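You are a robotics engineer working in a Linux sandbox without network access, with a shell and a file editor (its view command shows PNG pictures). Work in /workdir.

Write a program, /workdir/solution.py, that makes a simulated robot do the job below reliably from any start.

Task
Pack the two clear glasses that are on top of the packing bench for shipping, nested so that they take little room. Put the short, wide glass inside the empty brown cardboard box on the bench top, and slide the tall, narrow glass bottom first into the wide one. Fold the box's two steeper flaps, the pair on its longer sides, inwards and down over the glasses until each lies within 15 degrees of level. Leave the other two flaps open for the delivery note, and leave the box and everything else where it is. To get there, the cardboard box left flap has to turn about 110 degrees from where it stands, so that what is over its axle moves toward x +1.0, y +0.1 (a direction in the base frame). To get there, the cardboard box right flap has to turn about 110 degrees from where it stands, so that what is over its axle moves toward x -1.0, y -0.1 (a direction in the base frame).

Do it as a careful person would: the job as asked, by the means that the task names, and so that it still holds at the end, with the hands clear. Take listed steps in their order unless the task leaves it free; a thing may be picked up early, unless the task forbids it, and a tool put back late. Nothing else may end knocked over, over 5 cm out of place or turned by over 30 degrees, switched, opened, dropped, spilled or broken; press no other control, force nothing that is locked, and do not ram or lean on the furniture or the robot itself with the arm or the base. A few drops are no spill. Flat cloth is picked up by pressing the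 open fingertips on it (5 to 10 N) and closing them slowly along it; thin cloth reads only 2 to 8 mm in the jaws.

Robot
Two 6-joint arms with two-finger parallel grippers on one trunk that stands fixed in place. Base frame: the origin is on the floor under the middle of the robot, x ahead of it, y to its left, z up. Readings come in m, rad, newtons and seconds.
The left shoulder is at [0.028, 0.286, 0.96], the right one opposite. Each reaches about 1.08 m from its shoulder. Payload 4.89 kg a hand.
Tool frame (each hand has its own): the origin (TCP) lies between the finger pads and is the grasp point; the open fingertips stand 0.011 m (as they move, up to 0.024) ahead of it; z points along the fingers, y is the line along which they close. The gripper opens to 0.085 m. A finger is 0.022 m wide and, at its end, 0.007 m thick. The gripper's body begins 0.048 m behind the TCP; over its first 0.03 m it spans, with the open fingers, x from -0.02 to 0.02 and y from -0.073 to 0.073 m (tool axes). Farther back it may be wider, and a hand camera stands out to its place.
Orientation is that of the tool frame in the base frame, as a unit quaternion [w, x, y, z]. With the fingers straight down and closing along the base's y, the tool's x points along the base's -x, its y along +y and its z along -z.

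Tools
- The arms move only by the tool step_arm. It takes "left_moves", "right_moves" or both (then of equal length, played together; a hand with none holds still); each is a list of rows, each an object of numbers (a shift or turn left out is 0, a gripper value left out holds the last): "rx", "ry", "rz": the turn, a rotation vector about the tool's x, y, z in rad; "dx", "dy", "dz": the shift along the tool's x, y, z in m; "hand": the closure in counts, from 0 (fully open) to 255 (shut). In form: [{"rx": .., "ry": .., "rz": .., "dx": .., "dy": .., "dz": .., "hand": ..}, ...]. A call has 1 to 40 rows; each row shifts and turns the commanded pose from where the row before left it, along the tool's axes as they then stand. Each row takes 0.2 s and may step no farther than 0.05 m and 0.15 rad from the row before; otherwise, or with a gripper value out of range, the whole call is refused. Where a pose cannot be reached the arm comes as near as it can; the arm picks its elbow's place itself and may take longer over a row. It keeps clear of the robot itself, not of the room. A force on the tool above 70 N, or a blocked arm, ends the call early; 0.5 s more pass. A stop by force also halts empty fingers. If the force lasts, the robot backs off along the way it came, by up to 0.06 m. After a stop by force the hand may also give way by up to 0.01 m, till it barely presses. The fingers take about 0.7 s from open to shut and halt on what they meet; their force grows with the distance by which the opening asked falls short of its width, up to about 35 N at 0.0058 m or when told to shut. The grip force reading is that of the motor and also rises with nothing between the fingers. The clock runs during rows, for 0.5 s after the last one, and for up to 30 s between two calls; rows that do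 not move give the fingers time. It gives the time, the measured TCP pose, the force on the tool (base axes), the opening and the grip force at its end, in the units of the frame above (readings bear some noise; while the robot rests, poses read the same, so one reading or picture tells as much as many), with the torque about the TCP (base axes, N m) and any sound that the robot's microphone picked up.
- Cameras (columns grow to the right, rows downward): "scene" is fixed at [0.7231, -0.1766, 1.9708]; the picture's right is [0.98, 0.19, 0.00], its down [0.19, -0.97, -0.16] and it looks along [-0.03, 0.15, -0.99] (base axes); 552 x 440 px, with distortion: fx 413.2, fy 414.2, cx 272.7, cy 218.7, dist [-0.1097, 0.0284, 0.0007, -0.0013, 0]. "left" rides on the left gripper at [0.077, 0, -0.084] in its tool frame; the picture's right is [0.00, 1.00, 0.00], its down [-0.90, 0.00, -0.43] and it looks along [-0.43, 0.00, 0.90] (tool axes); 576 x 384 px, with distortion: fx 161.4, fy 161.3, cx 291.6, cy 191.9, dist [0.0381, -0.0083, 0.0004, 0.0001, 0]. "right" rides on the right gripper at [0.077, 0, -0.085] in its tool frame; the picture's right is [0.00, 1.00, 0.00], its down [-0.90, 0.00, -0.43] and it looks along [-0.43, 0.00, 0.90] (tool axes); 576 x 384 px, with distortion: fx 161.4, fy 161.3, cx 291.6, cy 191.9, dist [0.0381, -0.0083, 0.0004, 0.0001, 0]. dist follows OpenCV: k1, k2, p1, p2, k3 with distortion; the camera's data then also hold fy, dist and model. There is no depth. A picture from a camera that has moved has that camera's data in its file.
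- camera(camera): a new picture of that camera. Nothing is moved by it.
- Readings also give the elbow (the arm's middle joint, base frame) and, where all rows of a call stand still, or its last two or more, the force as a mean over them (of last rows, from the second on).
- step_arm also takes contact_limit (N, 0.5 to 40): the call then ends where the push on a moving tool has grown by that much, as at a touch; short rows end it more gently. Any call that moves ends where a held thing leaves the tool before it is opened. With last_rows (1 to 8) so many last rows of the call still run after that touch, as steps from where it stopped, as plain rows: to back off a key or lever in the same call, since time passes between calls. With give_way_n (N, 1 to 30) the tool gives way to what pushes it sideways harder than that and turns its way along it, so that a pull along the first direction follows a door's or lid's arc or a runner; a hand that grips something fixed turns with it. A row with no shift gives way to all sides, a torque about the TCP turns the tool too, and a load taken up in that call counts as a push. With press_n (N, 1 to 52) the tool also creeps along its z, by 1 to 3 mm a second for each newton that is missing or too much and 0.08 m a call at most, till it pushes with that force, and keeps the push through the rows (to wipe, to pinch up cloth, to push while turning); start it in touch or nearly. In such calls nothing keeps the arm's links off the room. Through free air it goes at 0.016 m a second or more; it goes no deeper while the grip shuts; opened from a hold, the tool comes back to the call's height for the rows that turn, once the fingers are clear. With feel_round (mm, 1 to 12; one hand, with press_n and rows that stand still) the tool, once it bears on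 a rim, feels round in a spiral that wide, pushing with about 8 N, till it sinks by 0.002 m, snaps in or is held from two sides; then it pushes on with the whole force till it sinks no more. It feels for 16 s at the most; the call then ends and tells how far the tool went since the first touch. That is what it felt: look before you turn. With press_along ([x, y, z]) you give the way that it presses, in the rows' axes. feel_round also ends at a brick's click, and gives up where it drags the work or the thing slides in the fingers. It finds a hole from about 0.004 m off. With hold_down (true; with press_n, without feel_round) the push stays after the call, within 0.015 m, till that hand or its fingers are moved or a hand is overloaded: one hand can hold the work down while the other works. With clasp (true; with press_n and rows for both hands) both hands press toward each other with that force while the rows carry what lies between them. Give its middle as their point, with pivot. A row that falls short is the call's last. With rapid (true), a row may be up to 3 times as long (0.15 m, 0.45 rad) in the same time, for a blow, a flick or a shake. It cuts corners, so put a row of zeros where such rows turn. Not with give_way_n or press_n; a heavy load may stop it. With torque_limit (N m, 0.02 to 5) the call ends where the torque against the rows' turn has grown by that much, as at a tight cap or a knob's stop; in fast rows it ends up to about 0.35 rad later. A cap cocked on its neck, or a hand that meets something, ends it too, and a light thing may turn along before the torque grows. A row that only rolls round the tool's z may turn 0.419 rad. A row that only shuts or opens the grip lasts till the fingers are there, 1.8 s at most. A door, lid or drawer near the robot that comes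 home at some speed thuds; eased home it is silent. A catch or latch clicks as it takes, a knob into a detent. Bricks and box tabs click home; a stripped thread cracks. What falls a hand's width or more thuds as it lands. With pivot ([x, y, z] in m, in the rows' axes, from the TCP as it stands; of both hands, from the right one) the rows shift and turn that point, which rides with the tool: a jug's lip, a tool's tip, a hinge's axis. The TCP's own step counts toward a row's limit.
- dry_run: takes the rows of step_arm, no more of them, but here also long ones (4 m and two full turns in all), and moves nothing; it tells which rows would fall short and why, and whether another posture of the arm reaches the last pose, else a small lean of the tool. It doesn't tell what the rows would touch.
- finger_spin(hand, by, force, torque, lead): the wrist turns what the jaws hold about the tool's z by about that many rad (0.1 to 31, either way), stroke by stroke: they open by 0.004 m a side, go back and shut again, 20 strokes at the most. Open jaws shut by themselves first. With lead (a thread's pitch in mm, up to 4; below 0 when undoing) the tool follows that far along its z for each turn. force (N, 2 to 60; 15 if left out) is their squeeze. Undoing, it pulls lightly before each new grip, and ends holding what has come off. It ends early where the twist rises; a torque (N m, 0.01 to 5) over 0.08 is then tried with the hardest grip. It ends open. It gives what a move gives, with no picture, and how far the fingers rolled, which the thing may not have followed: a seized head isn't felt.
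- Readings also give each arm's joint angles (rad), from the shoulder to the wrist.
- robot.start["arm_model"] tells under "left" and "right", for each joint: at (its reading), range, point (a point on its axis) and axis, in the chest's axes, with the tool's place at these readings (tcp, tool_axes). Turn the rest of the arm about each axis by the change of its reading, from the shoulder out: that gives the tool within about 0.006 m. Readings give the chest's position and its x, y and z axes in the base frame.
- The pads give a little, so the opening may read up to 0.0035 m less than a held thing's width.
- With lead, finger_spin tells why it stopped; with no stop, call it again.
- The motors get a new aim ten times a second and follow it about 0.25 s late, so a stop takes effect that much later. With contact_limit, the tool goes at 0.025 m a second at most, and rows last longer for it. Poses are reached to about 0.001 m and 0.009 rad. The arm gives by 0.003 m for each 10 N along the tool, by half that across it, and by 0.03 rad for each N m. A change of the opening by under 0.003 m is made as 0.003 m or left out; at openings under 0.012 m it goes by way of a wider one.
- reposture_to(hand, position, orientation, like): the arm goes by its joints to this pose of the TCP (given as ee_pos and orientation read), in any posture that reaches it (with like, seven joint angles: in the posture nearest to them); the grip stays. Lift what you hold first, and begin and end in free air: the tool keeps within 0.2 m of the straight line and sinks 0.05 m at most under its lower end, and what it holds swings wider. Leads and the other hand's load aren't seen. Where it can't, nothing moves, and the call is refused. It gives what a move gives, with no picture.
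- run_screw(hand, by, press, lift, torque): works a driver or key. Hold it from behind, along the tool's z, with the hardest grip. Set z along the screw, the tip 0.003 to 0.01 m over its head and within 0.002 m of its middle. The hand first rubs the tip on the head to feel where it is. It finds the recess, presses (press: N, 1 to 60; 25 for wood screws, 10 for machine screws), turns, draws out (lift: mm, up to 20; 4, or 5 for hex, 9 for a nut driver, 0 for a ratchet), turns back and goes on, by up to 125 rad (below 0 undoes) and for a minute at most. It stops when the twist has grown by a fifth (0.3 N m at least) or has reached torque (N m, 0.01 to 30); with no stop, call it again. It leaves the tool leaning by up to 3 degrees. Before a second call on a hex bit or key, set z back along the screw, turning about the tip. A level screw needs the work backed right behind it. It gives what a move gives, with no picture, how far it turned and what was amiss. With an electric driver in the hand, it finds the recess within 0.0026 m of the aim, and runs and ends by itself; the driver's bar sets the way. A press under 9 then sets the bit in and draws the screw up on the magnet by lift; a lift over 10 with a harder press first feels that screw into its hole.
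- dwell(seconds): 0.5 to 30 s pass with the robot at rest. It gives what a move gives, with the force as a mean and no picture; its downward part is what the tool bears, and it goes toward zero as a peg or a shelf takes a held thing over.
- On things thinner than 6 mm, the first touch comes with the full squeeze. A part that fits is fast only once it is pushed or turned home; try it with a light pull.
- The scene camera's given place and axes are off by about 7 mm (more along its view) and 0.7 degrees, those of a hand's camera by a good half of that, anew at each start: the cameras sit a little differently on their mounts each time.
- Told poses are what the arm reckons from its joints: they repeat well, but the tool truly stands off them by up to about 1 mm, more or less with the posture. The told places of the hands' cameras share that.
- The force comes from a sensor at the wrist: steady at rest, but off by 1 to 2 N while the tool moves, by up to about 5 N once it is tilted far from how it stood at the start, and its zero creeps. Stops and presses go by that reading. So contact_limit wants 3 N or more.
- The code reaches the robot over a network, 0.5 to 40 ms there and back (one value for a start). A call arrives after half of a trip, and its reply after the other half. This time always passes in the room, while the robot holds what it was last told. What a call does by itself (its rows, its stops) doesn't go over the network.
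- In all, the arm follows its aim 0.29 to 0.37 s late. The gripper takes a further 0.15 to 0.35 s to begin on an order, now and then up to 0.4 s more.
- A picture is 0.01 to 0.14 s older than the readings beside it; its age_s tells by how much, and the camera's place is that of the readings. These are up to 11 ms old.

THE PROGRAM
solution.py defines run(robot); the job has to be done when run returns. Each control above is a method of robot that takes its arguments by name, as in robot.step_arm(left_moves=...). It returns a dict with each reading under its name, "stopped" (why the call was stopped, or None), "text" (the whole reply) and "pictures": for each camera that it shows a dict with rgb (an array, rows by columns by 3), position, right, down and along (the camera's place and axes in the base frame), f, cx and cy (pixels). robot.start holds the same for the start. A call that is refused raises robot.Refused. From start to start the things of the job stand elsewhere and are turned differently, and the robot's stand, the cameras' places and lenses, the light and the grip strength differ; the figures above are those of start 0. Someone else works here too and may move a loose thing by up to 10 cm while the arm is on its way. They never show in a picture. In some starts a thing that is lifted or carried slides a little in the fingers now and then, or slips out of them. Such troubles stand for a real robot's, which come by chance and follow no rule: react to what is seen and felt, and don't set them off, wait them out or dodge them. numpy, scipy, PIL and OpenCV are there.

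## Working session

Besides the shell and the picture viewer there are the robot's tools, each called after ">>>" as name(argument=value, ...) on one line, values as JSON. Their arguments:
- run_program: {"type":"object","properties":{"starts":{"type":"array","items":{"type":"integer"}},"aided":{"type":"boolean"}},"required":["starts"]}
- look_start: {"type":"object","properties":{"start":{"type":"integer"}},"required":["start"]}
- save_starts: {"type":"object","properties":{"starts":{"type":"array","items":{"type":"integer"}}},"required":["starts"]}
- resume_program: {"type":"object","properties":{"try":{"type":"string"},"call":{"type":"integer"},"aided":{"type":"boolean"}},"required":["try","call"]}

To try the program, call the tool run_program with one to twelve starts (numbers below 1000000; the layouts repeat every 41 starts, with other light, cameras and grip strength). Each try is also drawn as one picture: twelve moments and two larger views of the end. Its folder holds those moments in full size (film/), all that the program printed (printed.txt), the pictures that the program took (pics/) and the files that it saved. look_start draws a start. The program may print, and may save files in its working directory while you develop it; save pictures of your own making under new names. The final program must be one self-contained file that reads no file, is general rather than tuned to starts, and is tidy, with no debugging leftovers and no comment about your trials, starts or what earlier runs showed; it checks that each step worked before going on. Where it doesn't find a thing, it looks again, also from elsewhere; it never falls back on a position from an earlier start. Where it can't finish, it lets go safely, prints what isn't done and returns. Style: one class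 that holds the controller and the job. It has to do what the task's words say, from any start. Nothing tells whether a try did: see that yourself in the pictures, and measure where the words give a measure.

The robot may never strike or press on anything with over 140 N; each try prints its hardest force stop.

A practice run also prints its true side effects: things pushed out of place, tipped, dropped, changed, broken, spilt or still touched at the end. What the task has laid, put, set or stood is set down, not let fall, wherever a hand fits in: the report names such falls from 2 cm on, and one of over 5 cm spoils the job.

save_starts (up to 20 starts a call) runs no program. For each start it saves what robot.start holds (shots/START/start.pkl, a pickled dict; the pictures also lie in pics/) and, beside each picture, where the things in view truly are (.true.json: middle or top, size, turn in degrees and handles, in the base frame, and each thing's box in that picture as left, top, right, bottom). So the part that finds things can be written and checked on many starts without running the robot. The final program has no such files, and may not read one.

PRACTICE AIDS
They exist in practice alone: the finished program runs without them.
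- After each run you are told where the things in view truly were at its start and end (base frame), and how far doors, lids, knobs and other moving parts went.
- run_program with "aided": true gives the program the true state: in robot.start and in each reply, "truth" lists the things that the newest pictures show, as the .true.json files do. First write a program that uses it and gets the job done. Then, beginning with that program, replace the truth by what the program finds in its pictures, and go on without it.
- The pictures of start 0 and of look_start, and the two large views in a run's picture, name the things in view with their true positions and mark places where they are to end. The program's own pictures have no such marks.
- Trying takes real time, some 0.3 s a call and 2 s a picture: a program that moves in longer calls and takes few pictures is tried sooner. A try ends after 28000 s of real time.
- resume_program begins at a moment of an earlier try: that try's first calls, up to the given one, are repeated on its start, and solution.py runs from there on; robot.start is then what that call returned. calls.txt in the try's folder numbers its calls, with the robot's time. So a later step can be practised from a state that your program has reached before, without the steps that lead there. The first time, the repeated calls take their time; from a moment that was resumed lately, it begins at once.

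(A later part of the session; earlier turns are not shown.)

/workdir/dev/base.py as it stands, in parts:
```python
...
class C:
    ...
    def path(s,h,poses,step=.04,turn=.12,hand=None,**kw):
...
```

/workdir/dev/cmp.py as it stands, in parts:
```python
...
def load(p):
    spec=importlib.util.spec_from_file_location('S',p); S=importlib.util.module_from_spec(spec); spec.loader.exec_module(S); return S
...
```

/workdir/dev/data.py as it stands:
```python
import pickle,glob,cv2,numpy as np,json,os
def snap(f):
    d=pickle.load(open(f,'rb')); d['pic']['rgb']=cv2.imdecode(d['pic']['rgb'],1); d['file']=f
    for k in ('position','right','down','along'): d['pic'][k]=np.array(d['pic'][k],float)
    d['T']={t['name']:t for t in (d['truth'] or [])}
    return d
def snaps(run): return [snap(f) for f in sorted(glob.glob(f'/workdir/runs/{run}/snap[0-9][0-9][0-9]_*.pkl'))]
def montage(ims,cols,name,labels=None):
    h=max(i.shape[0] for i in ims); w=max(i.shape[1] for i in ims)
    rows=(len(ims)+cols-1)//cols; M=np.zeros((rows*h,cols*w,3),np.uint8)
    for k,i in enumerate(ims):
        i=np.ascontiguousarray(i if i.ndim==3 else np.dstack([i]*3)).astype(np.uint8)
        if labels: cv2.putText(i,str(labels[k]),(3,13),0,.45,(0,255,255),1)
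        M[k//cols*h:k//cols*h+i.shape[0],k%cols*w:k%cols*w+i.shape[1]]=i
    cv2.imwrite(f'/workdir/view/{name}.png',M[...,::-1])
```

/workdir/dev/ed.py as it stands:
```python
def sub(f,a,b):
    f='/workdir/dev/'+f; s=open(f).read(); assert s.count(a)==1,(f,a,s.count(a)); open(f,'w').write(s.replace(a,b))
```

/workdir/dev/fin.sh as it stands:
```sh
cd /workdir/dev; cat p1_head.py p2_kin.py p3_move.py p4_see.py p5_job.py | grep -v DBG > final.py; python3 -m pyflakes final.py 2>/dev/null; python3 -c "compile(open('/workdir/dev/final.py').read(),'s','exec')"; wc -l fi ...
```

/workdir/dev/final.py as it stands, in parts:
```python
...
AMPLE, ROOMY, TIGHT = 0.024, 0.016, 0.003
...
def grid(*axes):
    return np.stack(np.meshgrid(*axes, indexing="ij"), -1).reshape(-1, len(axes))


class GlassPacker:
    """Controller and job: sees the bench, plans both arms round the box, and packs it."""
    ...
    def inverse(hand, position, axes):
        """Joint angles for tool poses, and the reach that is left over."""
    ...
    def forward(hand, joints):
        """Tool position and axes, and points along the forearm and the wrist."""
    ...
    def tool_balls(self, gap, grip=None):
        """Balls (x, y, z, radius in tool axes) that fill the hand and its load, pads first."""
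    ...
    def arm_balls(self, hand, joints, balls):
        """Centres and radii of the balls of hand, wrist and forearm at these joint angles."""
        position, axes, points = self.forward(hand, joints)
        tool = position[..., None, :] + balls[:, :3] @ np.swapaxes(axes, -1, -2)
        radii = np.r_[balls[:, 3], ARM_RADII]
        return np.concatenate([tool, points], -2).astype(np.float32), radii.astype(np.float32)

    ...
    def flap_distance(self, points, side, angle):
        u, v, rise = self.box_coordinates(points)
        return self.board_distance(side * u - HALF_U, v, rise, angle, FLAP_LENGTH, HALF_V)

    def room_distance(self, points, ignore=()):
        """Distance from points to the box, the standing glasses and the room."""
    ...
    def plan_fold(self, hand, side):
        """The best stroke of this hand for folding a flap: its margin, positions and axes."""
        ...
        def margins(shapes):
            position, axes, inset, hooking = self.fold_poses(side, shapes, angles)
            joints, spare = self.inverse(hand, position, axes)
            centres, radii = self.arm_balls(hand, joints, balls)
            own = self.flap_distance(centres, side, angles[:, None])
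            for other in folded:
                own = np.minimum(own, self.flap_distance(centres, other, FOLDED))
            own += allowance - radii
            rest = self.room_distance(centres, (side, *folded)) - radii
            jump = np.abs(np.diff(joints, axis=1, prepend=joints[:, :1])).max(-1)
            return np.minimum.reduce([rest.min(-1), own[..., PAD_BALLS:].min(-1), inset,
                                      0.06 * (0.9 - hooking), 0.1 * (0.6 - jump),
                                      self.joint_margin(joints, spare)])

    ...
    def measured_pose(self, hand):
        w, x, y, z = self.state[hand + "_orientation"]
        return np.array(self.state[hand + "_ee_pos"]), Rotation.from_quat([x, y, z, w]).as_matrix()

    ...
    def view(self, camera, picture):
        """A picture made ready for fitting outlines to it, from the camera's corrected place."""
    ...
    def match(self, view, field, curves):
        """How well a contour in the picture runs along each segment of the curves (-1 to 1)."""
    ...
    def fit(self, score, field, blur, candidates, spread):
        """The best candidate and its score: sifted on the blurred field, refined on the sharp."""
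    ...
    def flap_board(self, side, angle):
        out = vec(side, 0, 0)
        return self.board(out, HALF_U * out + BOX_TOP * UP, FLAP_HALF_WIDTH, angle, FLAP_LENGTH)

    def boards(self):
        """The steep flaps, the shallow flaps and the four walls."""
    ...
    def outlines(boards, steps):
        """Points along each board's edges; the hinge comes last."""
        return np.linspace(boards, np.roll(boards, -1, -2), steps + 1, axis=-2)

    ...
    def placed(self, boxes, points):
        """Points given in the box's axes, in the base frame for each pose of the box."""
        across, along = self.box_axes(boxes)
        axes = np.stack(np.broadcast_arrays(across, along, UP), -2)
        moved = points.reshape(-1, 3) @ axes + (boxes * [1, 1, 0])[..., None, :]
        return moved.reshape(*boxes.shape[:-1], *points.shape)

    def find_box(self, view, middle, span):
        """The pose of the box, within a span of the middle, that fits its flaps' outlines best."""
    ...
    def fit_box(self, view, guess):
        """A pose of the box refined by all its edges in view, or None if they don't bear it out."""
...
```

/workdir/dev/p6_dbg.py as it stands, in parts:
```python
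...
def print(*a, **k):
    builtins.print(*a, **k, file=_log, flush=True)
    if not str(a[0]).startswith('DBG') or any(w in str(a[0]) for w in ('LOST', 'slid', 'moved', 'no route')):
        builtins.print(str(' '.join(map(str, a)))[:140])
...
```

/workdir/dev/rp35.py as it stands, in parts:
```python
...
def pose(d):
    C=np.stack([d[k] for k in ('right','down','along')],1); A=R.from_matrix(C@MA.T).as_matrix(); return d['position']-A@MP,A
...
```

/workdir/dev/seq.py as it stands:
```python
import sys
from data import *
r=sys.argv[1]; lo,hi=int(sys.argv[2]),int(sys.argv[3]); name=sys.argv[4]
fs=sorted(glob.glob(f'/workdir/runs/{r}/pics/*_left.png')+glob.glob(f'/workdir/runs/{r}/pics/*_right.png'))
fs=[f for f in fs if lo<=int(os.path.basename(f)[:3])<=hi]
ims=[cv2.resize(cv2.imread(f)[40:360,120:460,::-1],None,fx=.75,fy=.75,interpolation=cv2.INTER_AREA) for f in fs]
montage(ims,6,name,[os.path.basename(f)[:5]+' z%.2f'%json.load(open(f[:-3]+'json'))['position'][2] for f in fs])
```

View /workdir/view/m.png

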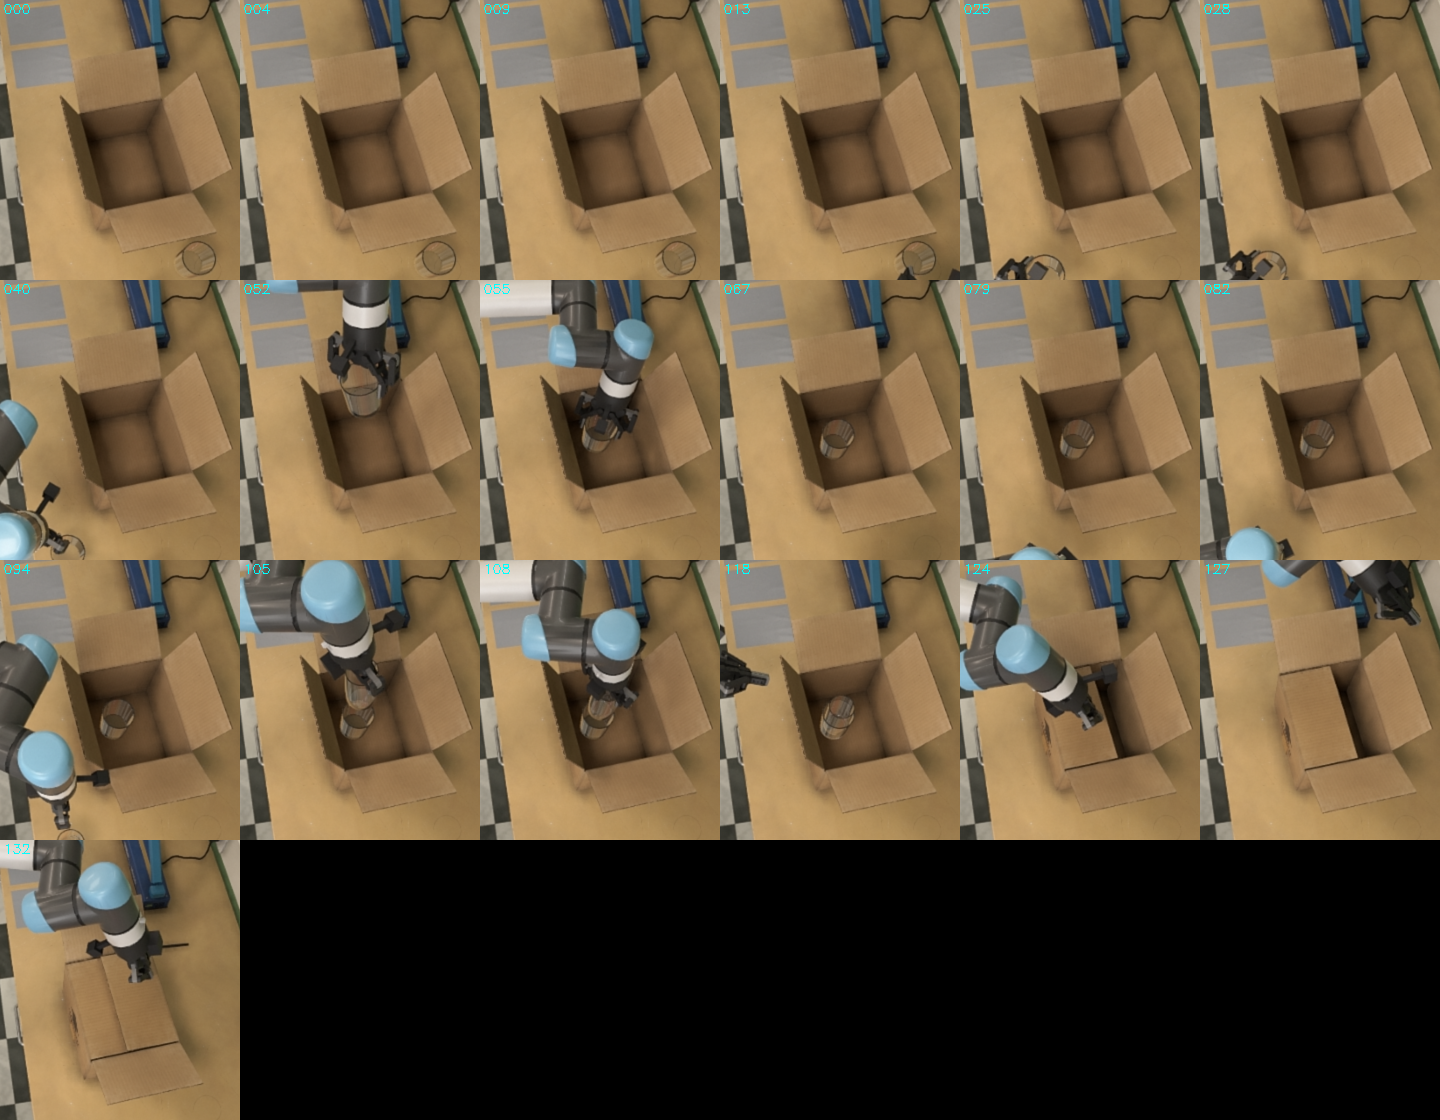

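View /workdir/view/a.png

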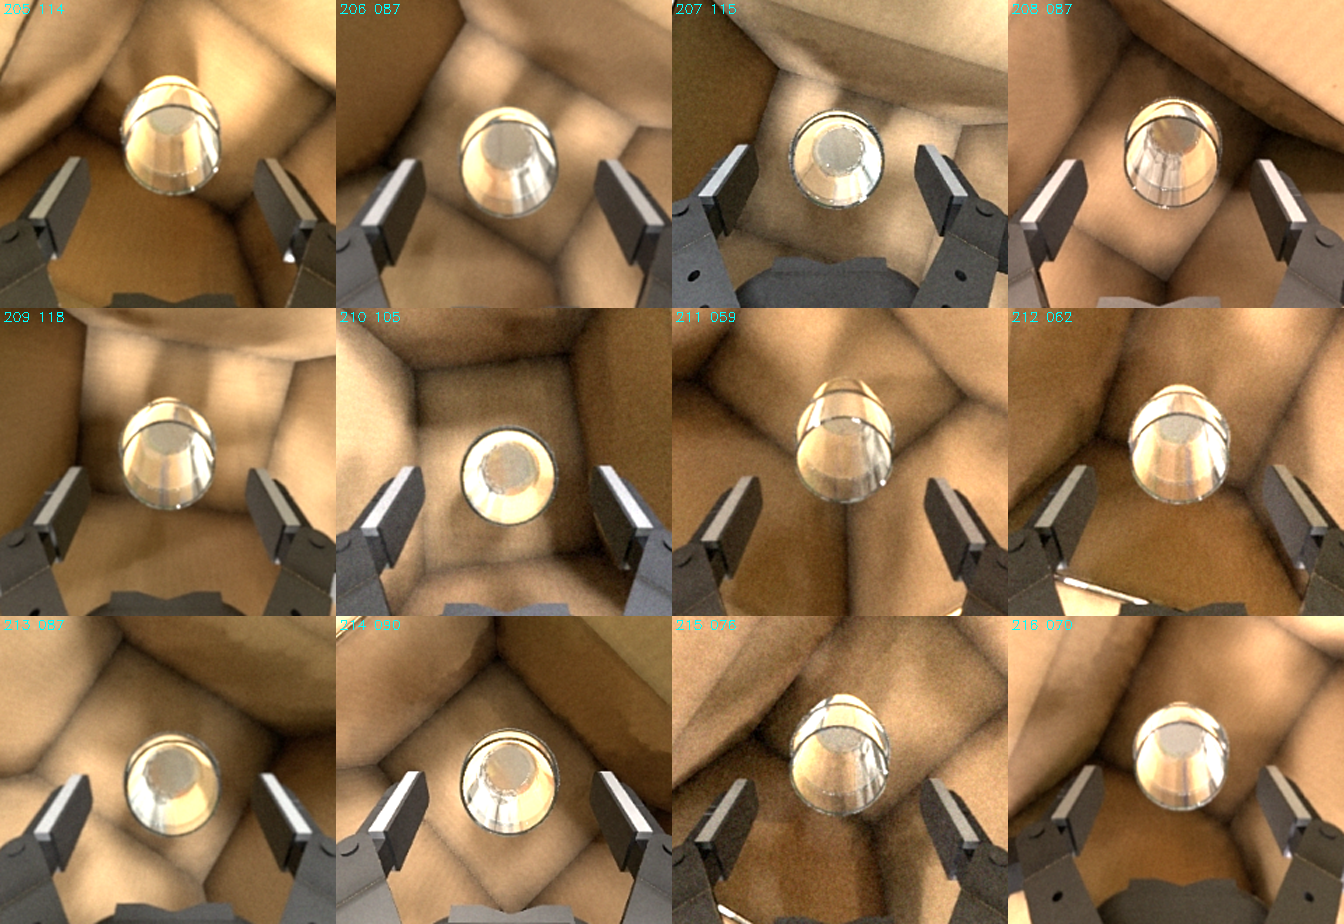

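```bash
cd /workdir; cp dev/final.py dev/final_v026.py; cat > solution.py <<'E'
import pickle
def run(robot):
    s=robot.start
    print({k:s[k] for k in ('t','left_ee_pos','left_orientation','left_ft_force','left_joint angles','stopped') if k in s})
    pics={c:robot.camera(camera=c) for c in ('scene','left')}
    for t in pics['scene'].get('truth') or []: print(t['name'],{k:v for k,v in t.items() if k in ('centre','middle','yaw','angle','turn','yaw_deg')})
    pickle.dump(({k:v for k,v in s.items() if k!='pictures'},pics),open('probe.pkl','wb'))
E
```

```text
(no output)
```

>>> resume_program(try="027_start205", call=108, aided=true)

```text
start 205: the program ran to its end; ended at 215 s after 2 calls; force stops 0; side effects: none; picture: runs/028_start205/film.png
truly, at the start (base frame, m): tea glass middle [0.998, -0.206, 0.866], turned -99.0 degrees; cardboard box middle [0.879, 0.043, 0.906], turned 4.0 degrees; drinking glass middle [0.876, -0.28, 0.879], turned -41.0 degrees; cardboard box left flap middle [0.751, 0.035, 1.048], turned to 25.0 degrees (shut -90.0, open 60.0); cardboard box right flap middle [1.007, 0.051, 1.048], turned to 25.0 degrees (shut -90.0, open 60.0)
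truly, at the end (base frame, m): cardboard box middle [0.854, 0.036, 0.906], turned 5.0 degrees; cardboard box left flap middle [0.814, 0.033, 0.995], turned to -87.9 degrees (shut -90.0, open 60.0); cardboard box right flap middle [0.998, 0.048, 1.036], turned to 43.9 degrees (shut -90.0, open 60.0); cardboard box back flap middle [0.84, 0.21, 1.027], turned to 60.0 degrees (shut -90.0, open 60.0); cardboard box front flap middle [0.868, -0.138, 1.027], turned to 60.0 degrees (shut -90.0, open 60.0); bag sealer arm middle [1.04, 0.519, 0.986], turned to 36.0 degrees (shut 36.0, open 0.0); bag sealer middle [1.04, 0.52, 0.857], turned -90.0 degrees; bag sealer plug middle [1.248, 0.52, 0.935], turned -90.0 degrees
truly, parts that move: cardboard box left flap turns from -90 (shut) to 60 (open) degrees: 25 at the start, -87.9 to 25 on the way, -87.9 at the end; cardboard box right flap turns from -90 (shut) to 60 (open) degrees: 25 at the start, 25 to 43.9 on the way, 43.9 at the end; cardboard box front flap turns from -90 (shut) to 60 (open) degrees: 60 at the start, 60 to 60 on the way, 60 at the end; cardboard box back flap turns from -90 (shut) to 60 (open) degrees: 60 at the start, 60 to 60 on the way, 60 at the end; hire remotes drawer slides from 0 (shut) to 312 (open) mm: 0 at the start, 0 to 0 on the way, 0 at the end; brackets drawer slides from 0 (shut) to 312 (open) mm: 0 at the start, 0 to 0 on the way, 0 at the end; bag sealer arm turns from 36 (shut) to 0 (open) degrees: 36 at the start, 36 to 36 on the way, 36 at the end
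{'t': 214.6, 'left_ee_pos': [1.0555, 0.1459, 1.0817], 'left_orientation': [0.432, 0.333, 0.828, -0.132], 'left_ft_force': [0.5, 0.6, 0.2], 'left_joint angles': [0.021, 1.147, 0.0, 0.379, 2.347, 1.052, -0.517], 'stopped': None}
tea glass {'centre': [0.836, 0.07, 0.872], 'yaw': 74.0}
cardboard box {'centre': [0.854, 0.036, 0.906], 'yaw': 5.0}
drinking glass {'centre': [0.838, 0.07, 0.897], 'yaw': -54.0}
cardboard box left flap {'centre': [0.814, 0.033, 0.995]}
cardboard box right flap {'centre': [0.998, 0.048, 1.036]}
cardboard box back flap {'centre': [0.84, 0.21, 1.027]}
pry stick {'centre': [1.047, 0.236, 0.823], 'yaw': 178.0}
cardboard box front flap {'centre': [0.868, -0.138, 1.027]}
bag sealer arm {'centre': [1.04, 0.519, 0.986]}
bag sealer {'centre': [1.04, 0.52, 0.857], 'yaw': -90.0}
bag sealer plug {'centre': [1.248, 0.52, 0.935], 'yaw': -90.0}
```

>>> resume_program(try="027_start205", call=105, aided=true)

```text
start 205: the program ran to its end; ended at 212 s after 2 calls; force stops 0; side effects: none; picture: runs/029_start205/film.png
truly, at the start (base frame, m): tea glass middle [0.998, -0.206, 0.866], turned -99.0 degrees; cardboard box middle [0.879, 0.043, 0.906], turned 4.0 degrees; drinking glass middle [0.876, -0.28, 0.879], turned -41.0 degrees; cardboard box left flap middle [0.751, 0.035, 1.048], turned to 25.0 degrees (shut -90.0, open 60.0); cardboard box right flap middle [1.007, 0.051, 1.048], turned to 25.0 degrees (shut -90.0, open 60.0)
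truly, at the end (base frame, m): cardboard box middle [0.879, 0.043, 0.906], turned 4.0 degrees; cardboard box left flap middle [0.838, 0.04, 0.995], turned to -87.8 degrees (shut -90.0, open 60.0); cardboard box right flap middle [1.007, 0.051, 1.048], turned to 25.1 degrees (shut -90.0, open 60.0); cardboard box back flap middle [0.868, 0.217, 1.027], turned to 60.0 degrees (shut -90.0, open 60.0); cardboard box front flap middle [0.89, -0.131, 1.027], turned to 60.0 degrees (shut -90.0, open 60.0); boxed zoom lens middle [1.064, 0.066, 1.537], turned -93.0 degrees; boxed hdmi lead middle [1.091, -0.095, 1.497], turned -87.0 degrees; bag sealer arm middle [1.04, 0.519, 0.986], turned to 36.0 degrees (shut 36.0, open 0.0)
truly, parts that move: cardboard box left flap turns from -90 (shut) to 60 (open) degrees: 25 at the start, -87.8 to 25 on the way, -87.8 at the end; cardboard box right flap turns from -90 (shut) to 60 (open) degrees: 25 at the start, 25 to 25.1 on the way, 25.1 at the end; cardboard box front flap turns from -90 (shut) to 60 (open) degrees: 60 at the start, 60 to 60 on the way, 60 at the end; cardboard box back flap turns from -90 (shut) to 60 (open) degrees: 60 at the start, 60 to 60 on the way, 60 at the end; hire remotes drawer slides from 0 (shut) to 312 (open) mm: 0 at the start, 0 to 0 on the way, 0 at the end; brackets drawer slides from 0 (shut) to 312 (open) mm: 0 at the start, 0 to 0 on the way, 0 at the end; bag sealer arm turns from 36 (shut) to 0 (open) degrees: 36 at the start, 36 to 36 on the way, 36 at the end
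{'t': 211.9, 'left_ee_pos': [1.0257, 0.1548, 1.1803], 'left_orientation': [0.441, 0.302, 0.836, -0.126], 'left_ft_force': [0.5, 0.4, 0.9], 'left_joint angles': [0.019, 0.986, 0.0, 0.454, 2.299, 1.089, -0.449], 'stopped': None}
tea glass {'centre': [0.86, 0.076, 0.872], 'yaw': 73.0}
cardboard box {'centre': [0.879, 0.043, 0.906], 'yaw': 4.0}
drinking glass {'centre': [0.862, 0.077, 0.897], 'yaw': -55.0}
cardboard box left flap {'centre': [0.838, 0.04, 0.995]}
cardboard box right flap {'centre': [1.007, 0.051, 1.048]}
cardboard box back flap {'centre': [0.868, 0.217, 1.027]}
cardboard box front flap {'centre': [0.89, -0.131, 1.027]}
pry stick {'centre': [1.047, 0.236, 0.823], 'yaw': 178.0}
boxed zoom lens {'centre': [1.064, 0.066, 1.537], 'yaw': -93.0}
boxed hdmi lead {'centre': [1.091, -0.095, 1.497], 'yaw': -87.0}
bag sealer arm {'centre': [1.04, 0.519, 0.986]}
```

```bash
cd /workdir/dev; python3 - <<'E'
from data import *
ims=[]
for r in ('029_start205','028_start205'):
    s,p=pickle.load(open(f'/workdir/runs/{r}/probe.pkl','rb'))
    ims.append(cv2.resize(p['scene']['pictures']['scene']['rgb'][0:230,280:552],None,fx=2.1,fy=2.1,interpolation=cv2.INTER_CUBIC))
    ims.append(p['left']['pictures']['left']['rgb'])
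montage(ims,2,'m',['pause','pause','end of approach','end'])
E
```

```text
(no output)
```

View /workdir/view/m.png

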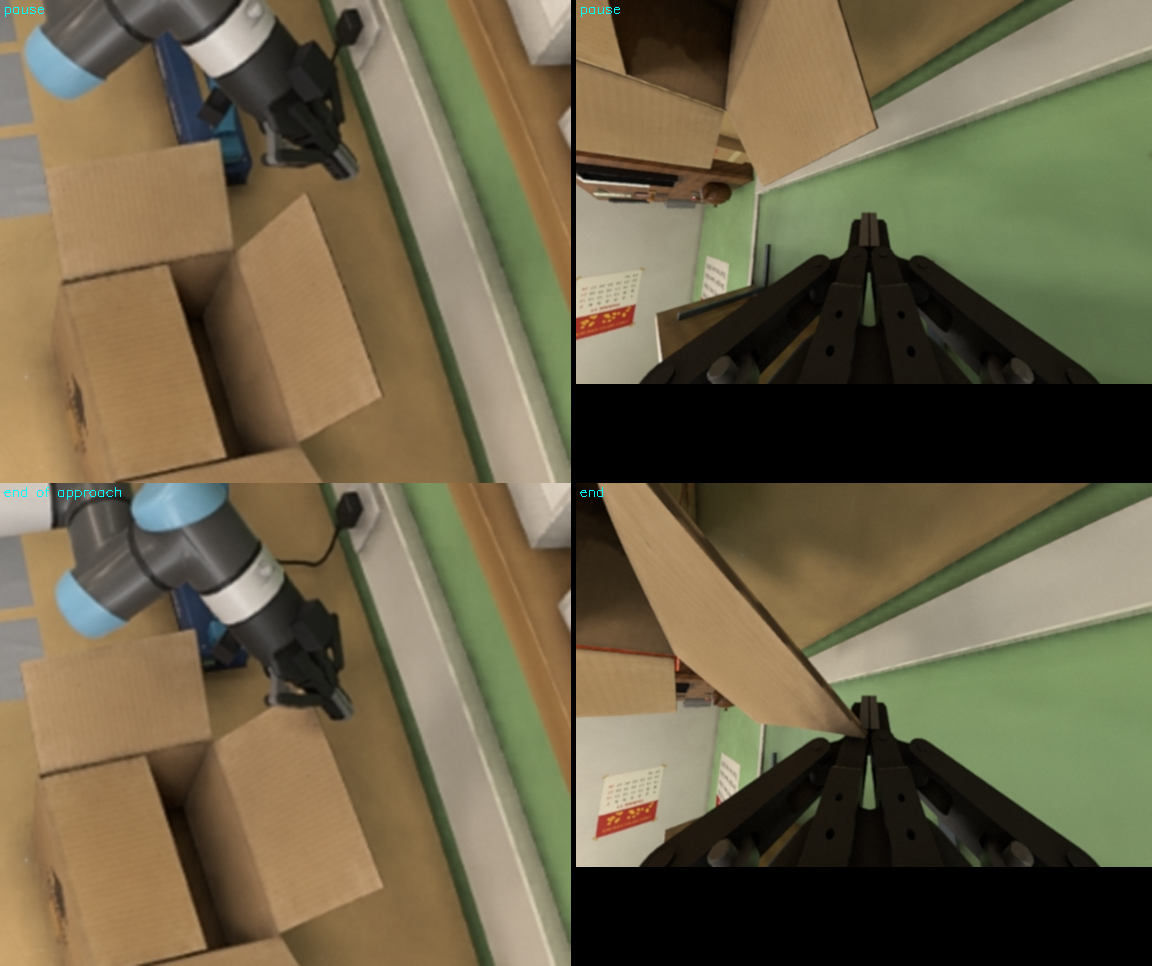

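```bash
cd /workdir; cp dev/final.py solution.py; cd dev; cat > /tmp/c205.py <<'E'
import sys; sys.path.insert(0,'/workdir/dev')
import importlib.util
from data import *
from scipy.spatial.transform import Rotation as R
spec=importlib.util.spec_from_file_location('S','/workdir/dev/final.py'); S=importlib.util.module_from_spec(spec); spec.loader.exec_module(S)
s1,p1=pickle.load(open('/workdir/runs/029_start205/probe.pkl','rb')); s2,p2=pickle.load(open('/workdir/runs/028_start205/probe.pkl','rb'))
class Rb: start=s1
J=S.GlassPacker(Rb); J.flaps[-1]=S.FOLDED
T={t['name']:t for t in p1['scene']['truth']}
a,b=np.array(T['cardboard box back flap']['centre']),np.array(T['cardboard box front flap']['centre']); yaw=np.arctan2(-(a-b)[0],(a-b)[1]); print('yaw',np.degrees(yaw))
J.box=np.array([.879,.043,yaw])
q1=J.inverse('left',*J.measured_pose('left'))[0]; J.state=s2; q2=J.inverse('left',*J.measured_pose('left'))[0]; print(q1.round(3),q2.round(3))
balls=J.tool_balls(0)
for t in np.linspace(0,1,11):
    q=q1+t*(q2-q1); c,r=J.arm_balls('left',q,balls); d=J.flap_distance(c,1,S.STEEP)-r; k=d.argmin()
    P,A,_=J.forward('left',q); corner=J.placed(J.box,J.flap_board(1,S.STEEP))[2]
    print(round(t,1),'flap clear %.1f ball %d'%(d.min()*1e3,k),'room %.1f'%((J.room_distance(c)-r).min()*1e3),'corner in tool',((corner-P)@A*1e3).round(1))
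print((balls[14:26]*1e3).round(1))
# the program's own estimate, from the pictures of the try
def pic(n,c):
    run='/workdir/runs/027_start205/pics/'; d=json.load(open(f'{run}{n:03d}_{c}.json')); d['rgb']=cv2.imread(f'{run}{n:03d}_{c}.png')[...,::-1].copy()
    for k in ('position','right','down','along'): d[k]=np.array(d[k],float)
    return d
J.state=dict(s1); J.state['left_finger_gap']=.085; J.view('left',pic(0,'left')); print('mount',J.mount['left'])
J.state=s1; v=J.view('left',pic(126,'left')); print('fit at pause',J.fit_box(v,J.box),J.box)
E
python3 /tmp/c205.py; grep -h -A1 "DBG fold" ../runs/02[0-35]_*/log.txt | grep route | sed 's/.*\[//; s/\]//' | awk '{print $2,$3}' | sort -n | head -20 | tr '\n' ';'
```

```text
yaw 3.6173331368821566
[ 0.02   0.986  0.456  2.3    1.089 -0.45 ] [ 0.021  1.145  0.385  2.352  1.055 -0.515]
0.0 flap clear 55.8 ball 7 room 55.8 corner in tool [68.1  6.  37.4]
0.1 flap clear 47.1 ball 7 room 47.1 corner in tool [62.1  4.9 29.2]
0.2 flap clear 39.0 ball 7 room 39.0 corner in tool [56.1  3.8 20.9]
0.3 flap clear 31.4 ball 7 room 31.4 corner in tool [49.9  2.8 12.7]
0.4 flap clear 24.7 ball 7 room 24.7 corner in tool [43.7  1.9  4.5]
0.5 flap clear 19.6 ball 9 room 19.6 corner in tool [37.4  1.1 -3.6]
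0.6 flap clear 13.3 ball 14 room 13.3 corner in tool [ 31.    0.3 -11.7]
0.7 flap clear 4.7 ball 15 room 4.7 corner in tool [ 24.6  -0.4 -19.7]
0.8 flap clear -5.4 ball 15 room -5.4 corner in tool [ 18.   -1.  -27.7]
0.9 flap clear -14.5 ball 15 room -14.5 corner in tool [ 11.4  -1.6 -35.6]
1.0 flap clear -14.2 ball 18 room -14.2 corner in tool [  4.7  -2.  -43.5]
[[  0.   -7.  -11.8  12. ]
 [  0.  -15.  -25.8  17. ]
 [  0.  -39.  -44.   13. ]
 [  0.  -52.  -63.   14. ]
 [  0.  -10.  -47.9  21. ]
 [  0.  -26.  -85.   24. ]
 [  0.    7.  -11.8  12. ]
 [  0.   15.  -25.8  17. ]
 [  0.   39.  -44.   13. ]
 [  0.   52.  -63.   14. ]
 [  0.   10.  -47.9  21. ]
 [  0.   26.  -85.   24. ]]
mount [ 0.07627093 -0.00046821 -0.0823676 ]
fit at pause None [0.879      0.043      0.06313437]
10.3 12.1;10.3 12.3;10.5 10.5;10.6 12.2;10.7 11.6;10.8 11.;10.9 12.2;11. 11.;11.1 12.2;11.1 12.4;11.3 12.2;11.3 13.3;11.4 11.4;11.4 11.4;11.4 12.9;11.5 11.5;11.6 12.3;11.9 11.9;12. 12.;12. 12.;
```

```bash
cd /workdir/dev; ls; cat > /tmp/e3.py <<'E'
import sys; sys.path.insert(0,'/workdir/dev')
from ed import sub
sub('p2_kin.py','''            jump = np.abs(np.diff(joints, axis=1, prepend=joints[:, :1])).max(-1)
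''','''            entry = (self.flap_distance(centres[:, :1], side, self.flaps[side]) - radii).min(-1)
            rest = np.minimum(rest, 3 * (entry[..., None] - TIGHT))
            jump = np.abs(np.diff(joints, axis=1, prepend=joints[:, :1])).max(-1)
''')
E
python3 /tmp/e3.py; sh fin.sh; diff final_v026.py final.py; grep -l "def \|LAY" sw*.py | head; sed -n 1,25p $(ls -t sw*.py | head -1) | cut -c1-220
```

```text
a.txt
b.txt
base.py
bm.py
bx.py
cal0.pkl
cal1.pkl
chk.py
cl.py
cl2.py
cmp.py
data.py
e1.py
e2.py
ed.py
ex1.py
ex2.py
ex3.py
ex4.py
ex5.py
ex6.py
fin.sh
final.py
final_v024.py
final_v026.py
flap.pkl
flap0.pkl
flap1.pkl
h.pkl
h0.pkl
h1.pkl
held.pkl
inbox.py
ly0.py
ly1.py
ly2.py
ly3.py
ly4.py
lyd.py
mk.sh
offl.py
old
ov.py
p1_head.py
p2_kin.py
p3_move.py
p4_see.py
p5_job.py
p6_dbg.py
pf.py
q1.py
q2.py
rep.py
rp.py
rp35.py
seq.py
sl.py
study.py
study2.py
sw.py
sw2.py
sw3.py
sw4.py
sw5.py
t1.py
t2.py
t3.py
t4.py
t5.py
t6.py
tv.pkl
tv.py
tv2.py
tv3.py
v0.py
v1.py
v2.py
v2b.py
v3.py
v4.py
v5.py
v6.py
v7.py
v8.py
v9.py
w1.py
w2.py
w3.py
w4.py
w5.py
w6.py
w7.py
w8.py
1298 final.py
487a488,489
>             entry = (self.flap_distance(centres[:, :1], side, self.flaps[side]) - radii).min(-1)
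>             rest = np.minimum(rest, 3 * (entry[..., None] - TIGHT))
from offl import *
m=load(('p1_head','p2_kin'),MP); m.print=lambda *a:0
seed=int(sys.argv[1]); rng=np.random.default_rng(seed)
g=packer(m,0)
for k in range(int(sys.argv[2])):
    g.box=np.array([rng.uniform(.89,.97),rng.uniform(-.2,.2),rng.uniform(-np.pi/2,np.pi/2)]); g.feet={}; g.flaps={s:m.STEEP for s in m.SIDES}
    grips=[g.grip_at(m.WIDE,t) for t in m.TILTS[3:]]
    best=max(((mg.max(),h,f[mg.max(1).argmax()]) for h in m.HANDS for f,mg,_ in [g.targets(h,grips)]),key=lambda x:x[0])
    g.feet={m.WIDE:best[2],m.TALL:best[2]+.012*m.UP}
    out=[]
    for side in sorted(m.SIDES,key=lambda e:e*np.cos(g.box[2])):
        out.append([round(g.plan_fold(h,side)[0]*1e3) for h in m.HANDS]); g.flaps[side]=m.FOLDED
    print(g.box[:2].round(2),round(np.degrees(g.box[2])),'put',round(best[0]*1e3),'fold',out,'<<<' if min(best[0]*1e3,*map(max,out))<8 else '',flush=True)
```

```bash
cd /workdir/dev; cat > swf.py <<'E'
"""Fold plans, old against new, on random box poses: margin and clearance of the first pose."""
import sys,importlib.util
from data import *
def load(p):
    spec=importlib.util.spec_from_file_location('S',p); S=importlib.util.module_from_spec(spec); spec.loader.exec_module(S); return S
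V=[load('/workdir/dev/final_v026.py'),load('/workdir/dev/final.py')]
st=pickle.load(open('/workdir/shots/0/start.pkl','rb'))
class Rb: start=st
seed=int(sys.argv[1]); rng=np.random.default_rng(seed); rows=[]
for k in range(int(sys.argv[2])):
    box=np.array([.879,.043,.063]) if k<4 else np.array([rng.uniform(.75,.97),rng.uniform(-.1,.23),rng.uniform(-np.pi/2,np.pi/2)])
    row=list(box)
    for S in V:
        g=S.GlassPacker(Rb); g.random=np.random.default_rng(seed*1000+k); g.box=box
        for side in sorted(S.SIDES,key=lambda e:e*np.cos(box[2])):
            m,h,P,A=max(((min(p[0],.02)+1e-3*p[0],h,p[1],p[2]) for h in S.HANDS for p in [g.plan_fold(h,side)]),key=lambda x:x[0])
            c,r=g.arm_balls(h,g.inverse(h,P[0],A[0])[0],g.tool_balls(0))
            row+=[m,(g.flap_distance(c,side,S.STEEP)-r).min()]; g.flaps[side]=S.FOLDED
    rows.append(row); pickle.dump(np.array(rows),open(f'/tmp/swf{seed}.pkl','wb'))
E
cat > swf_rep.py <<'E'
import pickle,numpy as np,glob
A=np.vstack([pickle.load(open(f,'rb')) for f in glob.glob('/tmp/swf[0-9].pkl')]); print(len(A))
np.set_printoptions(suppress=True,linewidth=150)
for nm,o in (('old',3),('new',7)):
    print(nm,'margin pct',np.percentile(A[:,[o,o+2]]*1e3,[0,2,5,10,50]).round(1),'entry pct',np.percentile(A[:,[o+1,o+3]]*1e3,[0,2,5,10,50]).round(1))
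for r in A:
    if min(r[3:])<.005: print(r[:2].round(2),round(np.degrees(r[2])),(r[3:7]*1e3).round(),(r[7:]*1e3).round())
E
export OMP_NUM_THREADS=1; (timeout 540 python3 swf.py 1 90 & timeout 540 python3 swf.py 2 90; wait); python3 swf_rep.py
```

```text
180
old margin pct [-5.8  7.4 10.6 13.4 20. ] entry pct [-14.5  -1.8   4.1   9.8  12.3]
new margin pct [-9.2  7.2 10.8 13.6 20. ] entry pct [ 0.   5.9  8.1 11.3 13. ]
[0.88 0.04] 4 [20. 12. 10.  3.] [20. 13.  8.  6.]
[0.88 0.04] 4 [20. 12.  6. -0.] [20. 13. 10.  8.]
[0.88 0.04] 4 [20. 12. 11.  4.] [20. 13. 10.  6.]
[0.88 0.04] 4 [20. 12.  7. -5.] [20. 13.  9.  7.]
[0.82 0.2 ] -5 [20. 12. 11.  4.] [20. 13. 11.  7.]
[0.94 0.11] -17 [20. 12.  8. -1.] [20. 13.  6.  6.]
[0.83 0.22] 17 [20. 12. 12.  5.] [20. 13. 13. 10.]
[ 0.96 -0.05] 3 [20. 12. -6. -9.] [20. 13. -9.  0.]
[0.88 0.04] 4 [ 20.  12.   5. -12.] [20. 13. 11.  8.]
[0.88 0.04] 4 [20. 12. 11.  4.] [20. 13. 11.  8.]
[0.88 0.04] 4 [20. 12. 11.  3.] [20. 13.  9.  8.]
[0.96 0.  ] -14 [20. 12.  8. -2.] [20. 13.  3.  4.]
[0.93 0.04] 9 [20. 12.  9.  0.] [20. 13.  6.  5.]
[0.96 0.14] 7 [ 20.  12.   2. -13.] [20. 13.  2.  4.]
[0.94 0.19] -5 [ 20.  12.  -3. -14.] [20. 13. -8.  0.]
[ 0.96 -0.05] -3 [20. 12.  3. -9.] [20. 13. -4.  2.]
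[0.95 0.04] 16 [20. 12.  8. -1.] [20. 13. 10.  7.]
[0.91 0.12] -12 [20. 12. 10.  1.] [20. 13.  7.  6.]
[0.84 0.12] -8 [20. 12.  9.  2.] [20. 13. 13.  9.]
[0.82 0.  ] 14 [20. 12. 11.  5.] [20. 13. 14. 13.]
[0.89 0.13] 4 [20. 12.  7. -5.] [20. 13. 10.  8.]
[0.85 0.02] -4 [20. 12. 10.  4.] [20. 13. 12. 11.]
[0.94 0.14] 18 [20. 12. 11.  4.] [20. 13. 11. 10.]
```

```bash
cd /workdir/dev; cat > nudge.py <<'E'
"""When the box moved: its shallow flaps fitted in each scene picture of a final-build run."""
import sys,importlib.util
from data import *
spec=importlib.util.spec_from_file_location('S','/workdir/dev/final.py'); S=importlib.util.module_from_spec(spec); spec.loader.exec_module(S)
st=pickle.load(open('/workdir/shots/0/start.pkl','rb'))
class Rb: start=st
for r in sys.argv[1:]:
    J=S.GlassPacker(Rb); b0=None; out=[]
    for f in sorted(glob.glob(f'/workdir/runs/{r}/pics/*_scene.json'))[1:]:
        d=json.load(open(f)); d['rgb']=cv2.imread(f[:-4]+'png')[...,::-1].copy()
        for k in ('position','right','down','along'): d[k]=np.array(d[k],float)
        v=J.view('scene',d); edges=np.concatenate(J.outlines(J.boards()[2:4],8))
        sc=lambda fl,bx:J.match(v,fl,J.placed(bx,edges)).mean((1,2))
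        g=J.find_box(v,S.BENCH_MIDDLE*[1,1,0],S.BENCH_SPAN) if b0 is None else b0
        b,val=J.fit(sc,v.edges,1,g+S.grid(*[np.linspace(-.012,.012,9)]*2,np.linspace(-.04,.04,5)),np.array([.002,.002,.01]))
        if b0 is None: b0=b
        n=int(os.path.basename(f)[:3]); h=glob.glob(f'/workdir/runs/{r}/pics/{n-1:03d}_[lr]*.json')
        z=json.load(open(h[0]))['position'][2] if h else 0
        out.append(f"{n}({z:.2f}):{np.linalg.norm((b-b0)[:2])*1e3:.0f}")
    print(r,' '.join(out))
E
python3 nudge.py 026_start242 026_start235 027_start210 026_start241; python3 seq.py 026_start242 30 110 m
```

```text
026_start242 4(0.00):0 9(0.00):0 13(1.12):0 25(1.27):1 28(1.05):2 39(1.15):6 42(1.17):6 54(1.16):6 57(1.09):5 65(1.09):5 80(1.30):2 83(1.14):4 94(1.14):6 100(1.18):7 103(1.03):6 109(1.08):6
026_start235 4(0.00):0 9(0.00):0 13(1.13):0 23(1.05):0 26(1.05):0 34(1.05):0 47(1.26):0 50(1.04):4 53(1.27):1 55(1.27):1 58(1.05):1 69(1.12):2 76(1.13):2 82(1.12):3 95(1.29):2 98(1.15):2 109(1.10):2 115(1.08):2 121(1.03):2 126(1.08):2
027_start210 4(0.00):0 9(0.00):0 13(1.14):0 25(1.14):0 28(1.06):2 41(1.11):3 54(1.25):1 57(1.25):1 60(1.04):2 70(1.14):3 78(1.13):2 81(1.13):2 94(1.31):3 96(1.31):3 99(1.16):1 110(1.13):2 116(1.09):2 119(1.15):2 125(1.12):3
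026_start241 4(0.00):0 9(0.00):0 15(1.11):0 23(1.06):1 27(1.14):0 39(1.26):0 42(1.05):0 54(1.12):1 66(1.26):1 70(1.12):1 72(1.12):1 75(1.12):1 77(1.12):1 80(1.13):2 91(1.03):1 97(1.08):1 100(1.24):1 106(1.19):2
```

View /workdir/view/m.png

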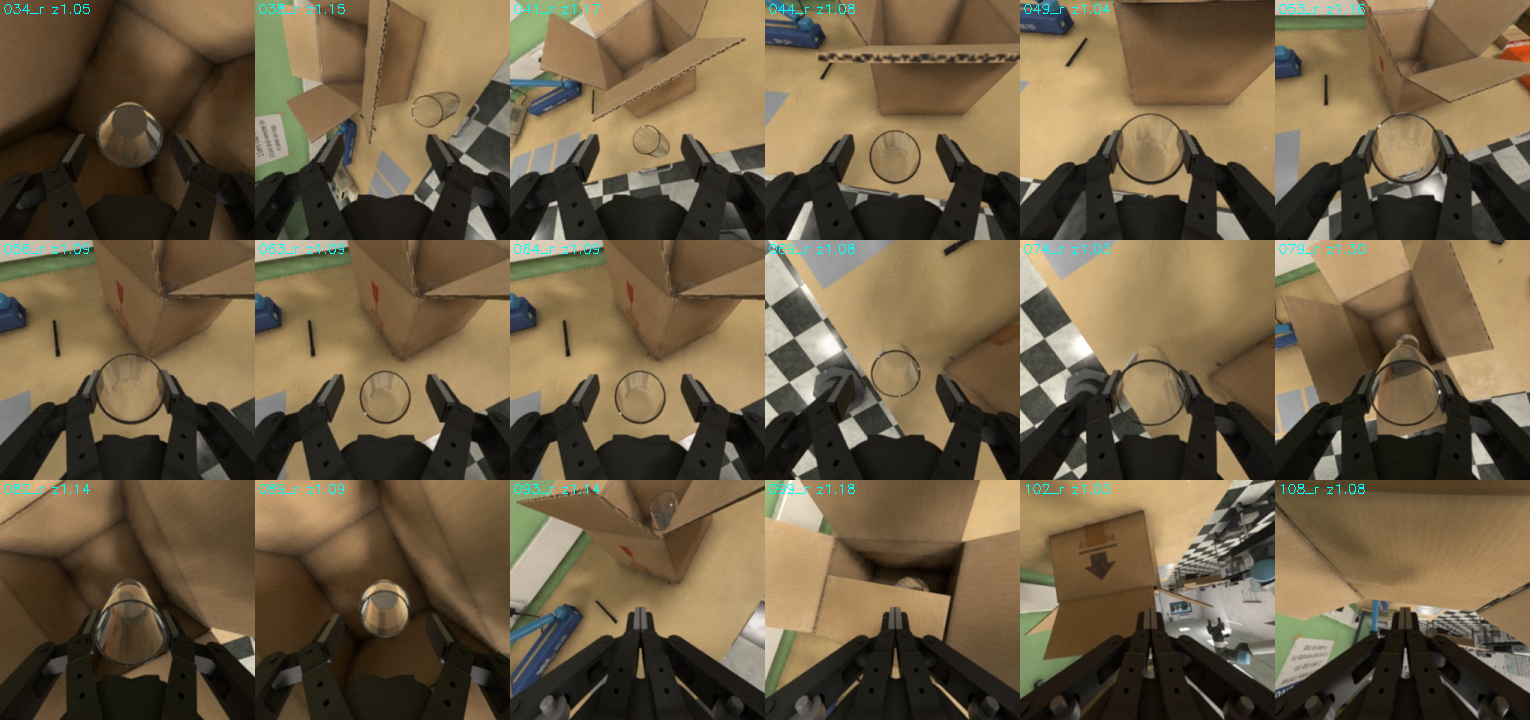

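```bash
cd /workdir; cp dev/final.py solution.py; md5sum solution.py; grep -c "DBG\|pickle\|open(" solution.py; awk 'length>100' solution.py | wc -l
```

```text
7ed3c6ab3822017f3adeeab9b8fc170c  solution.py
0
0
```

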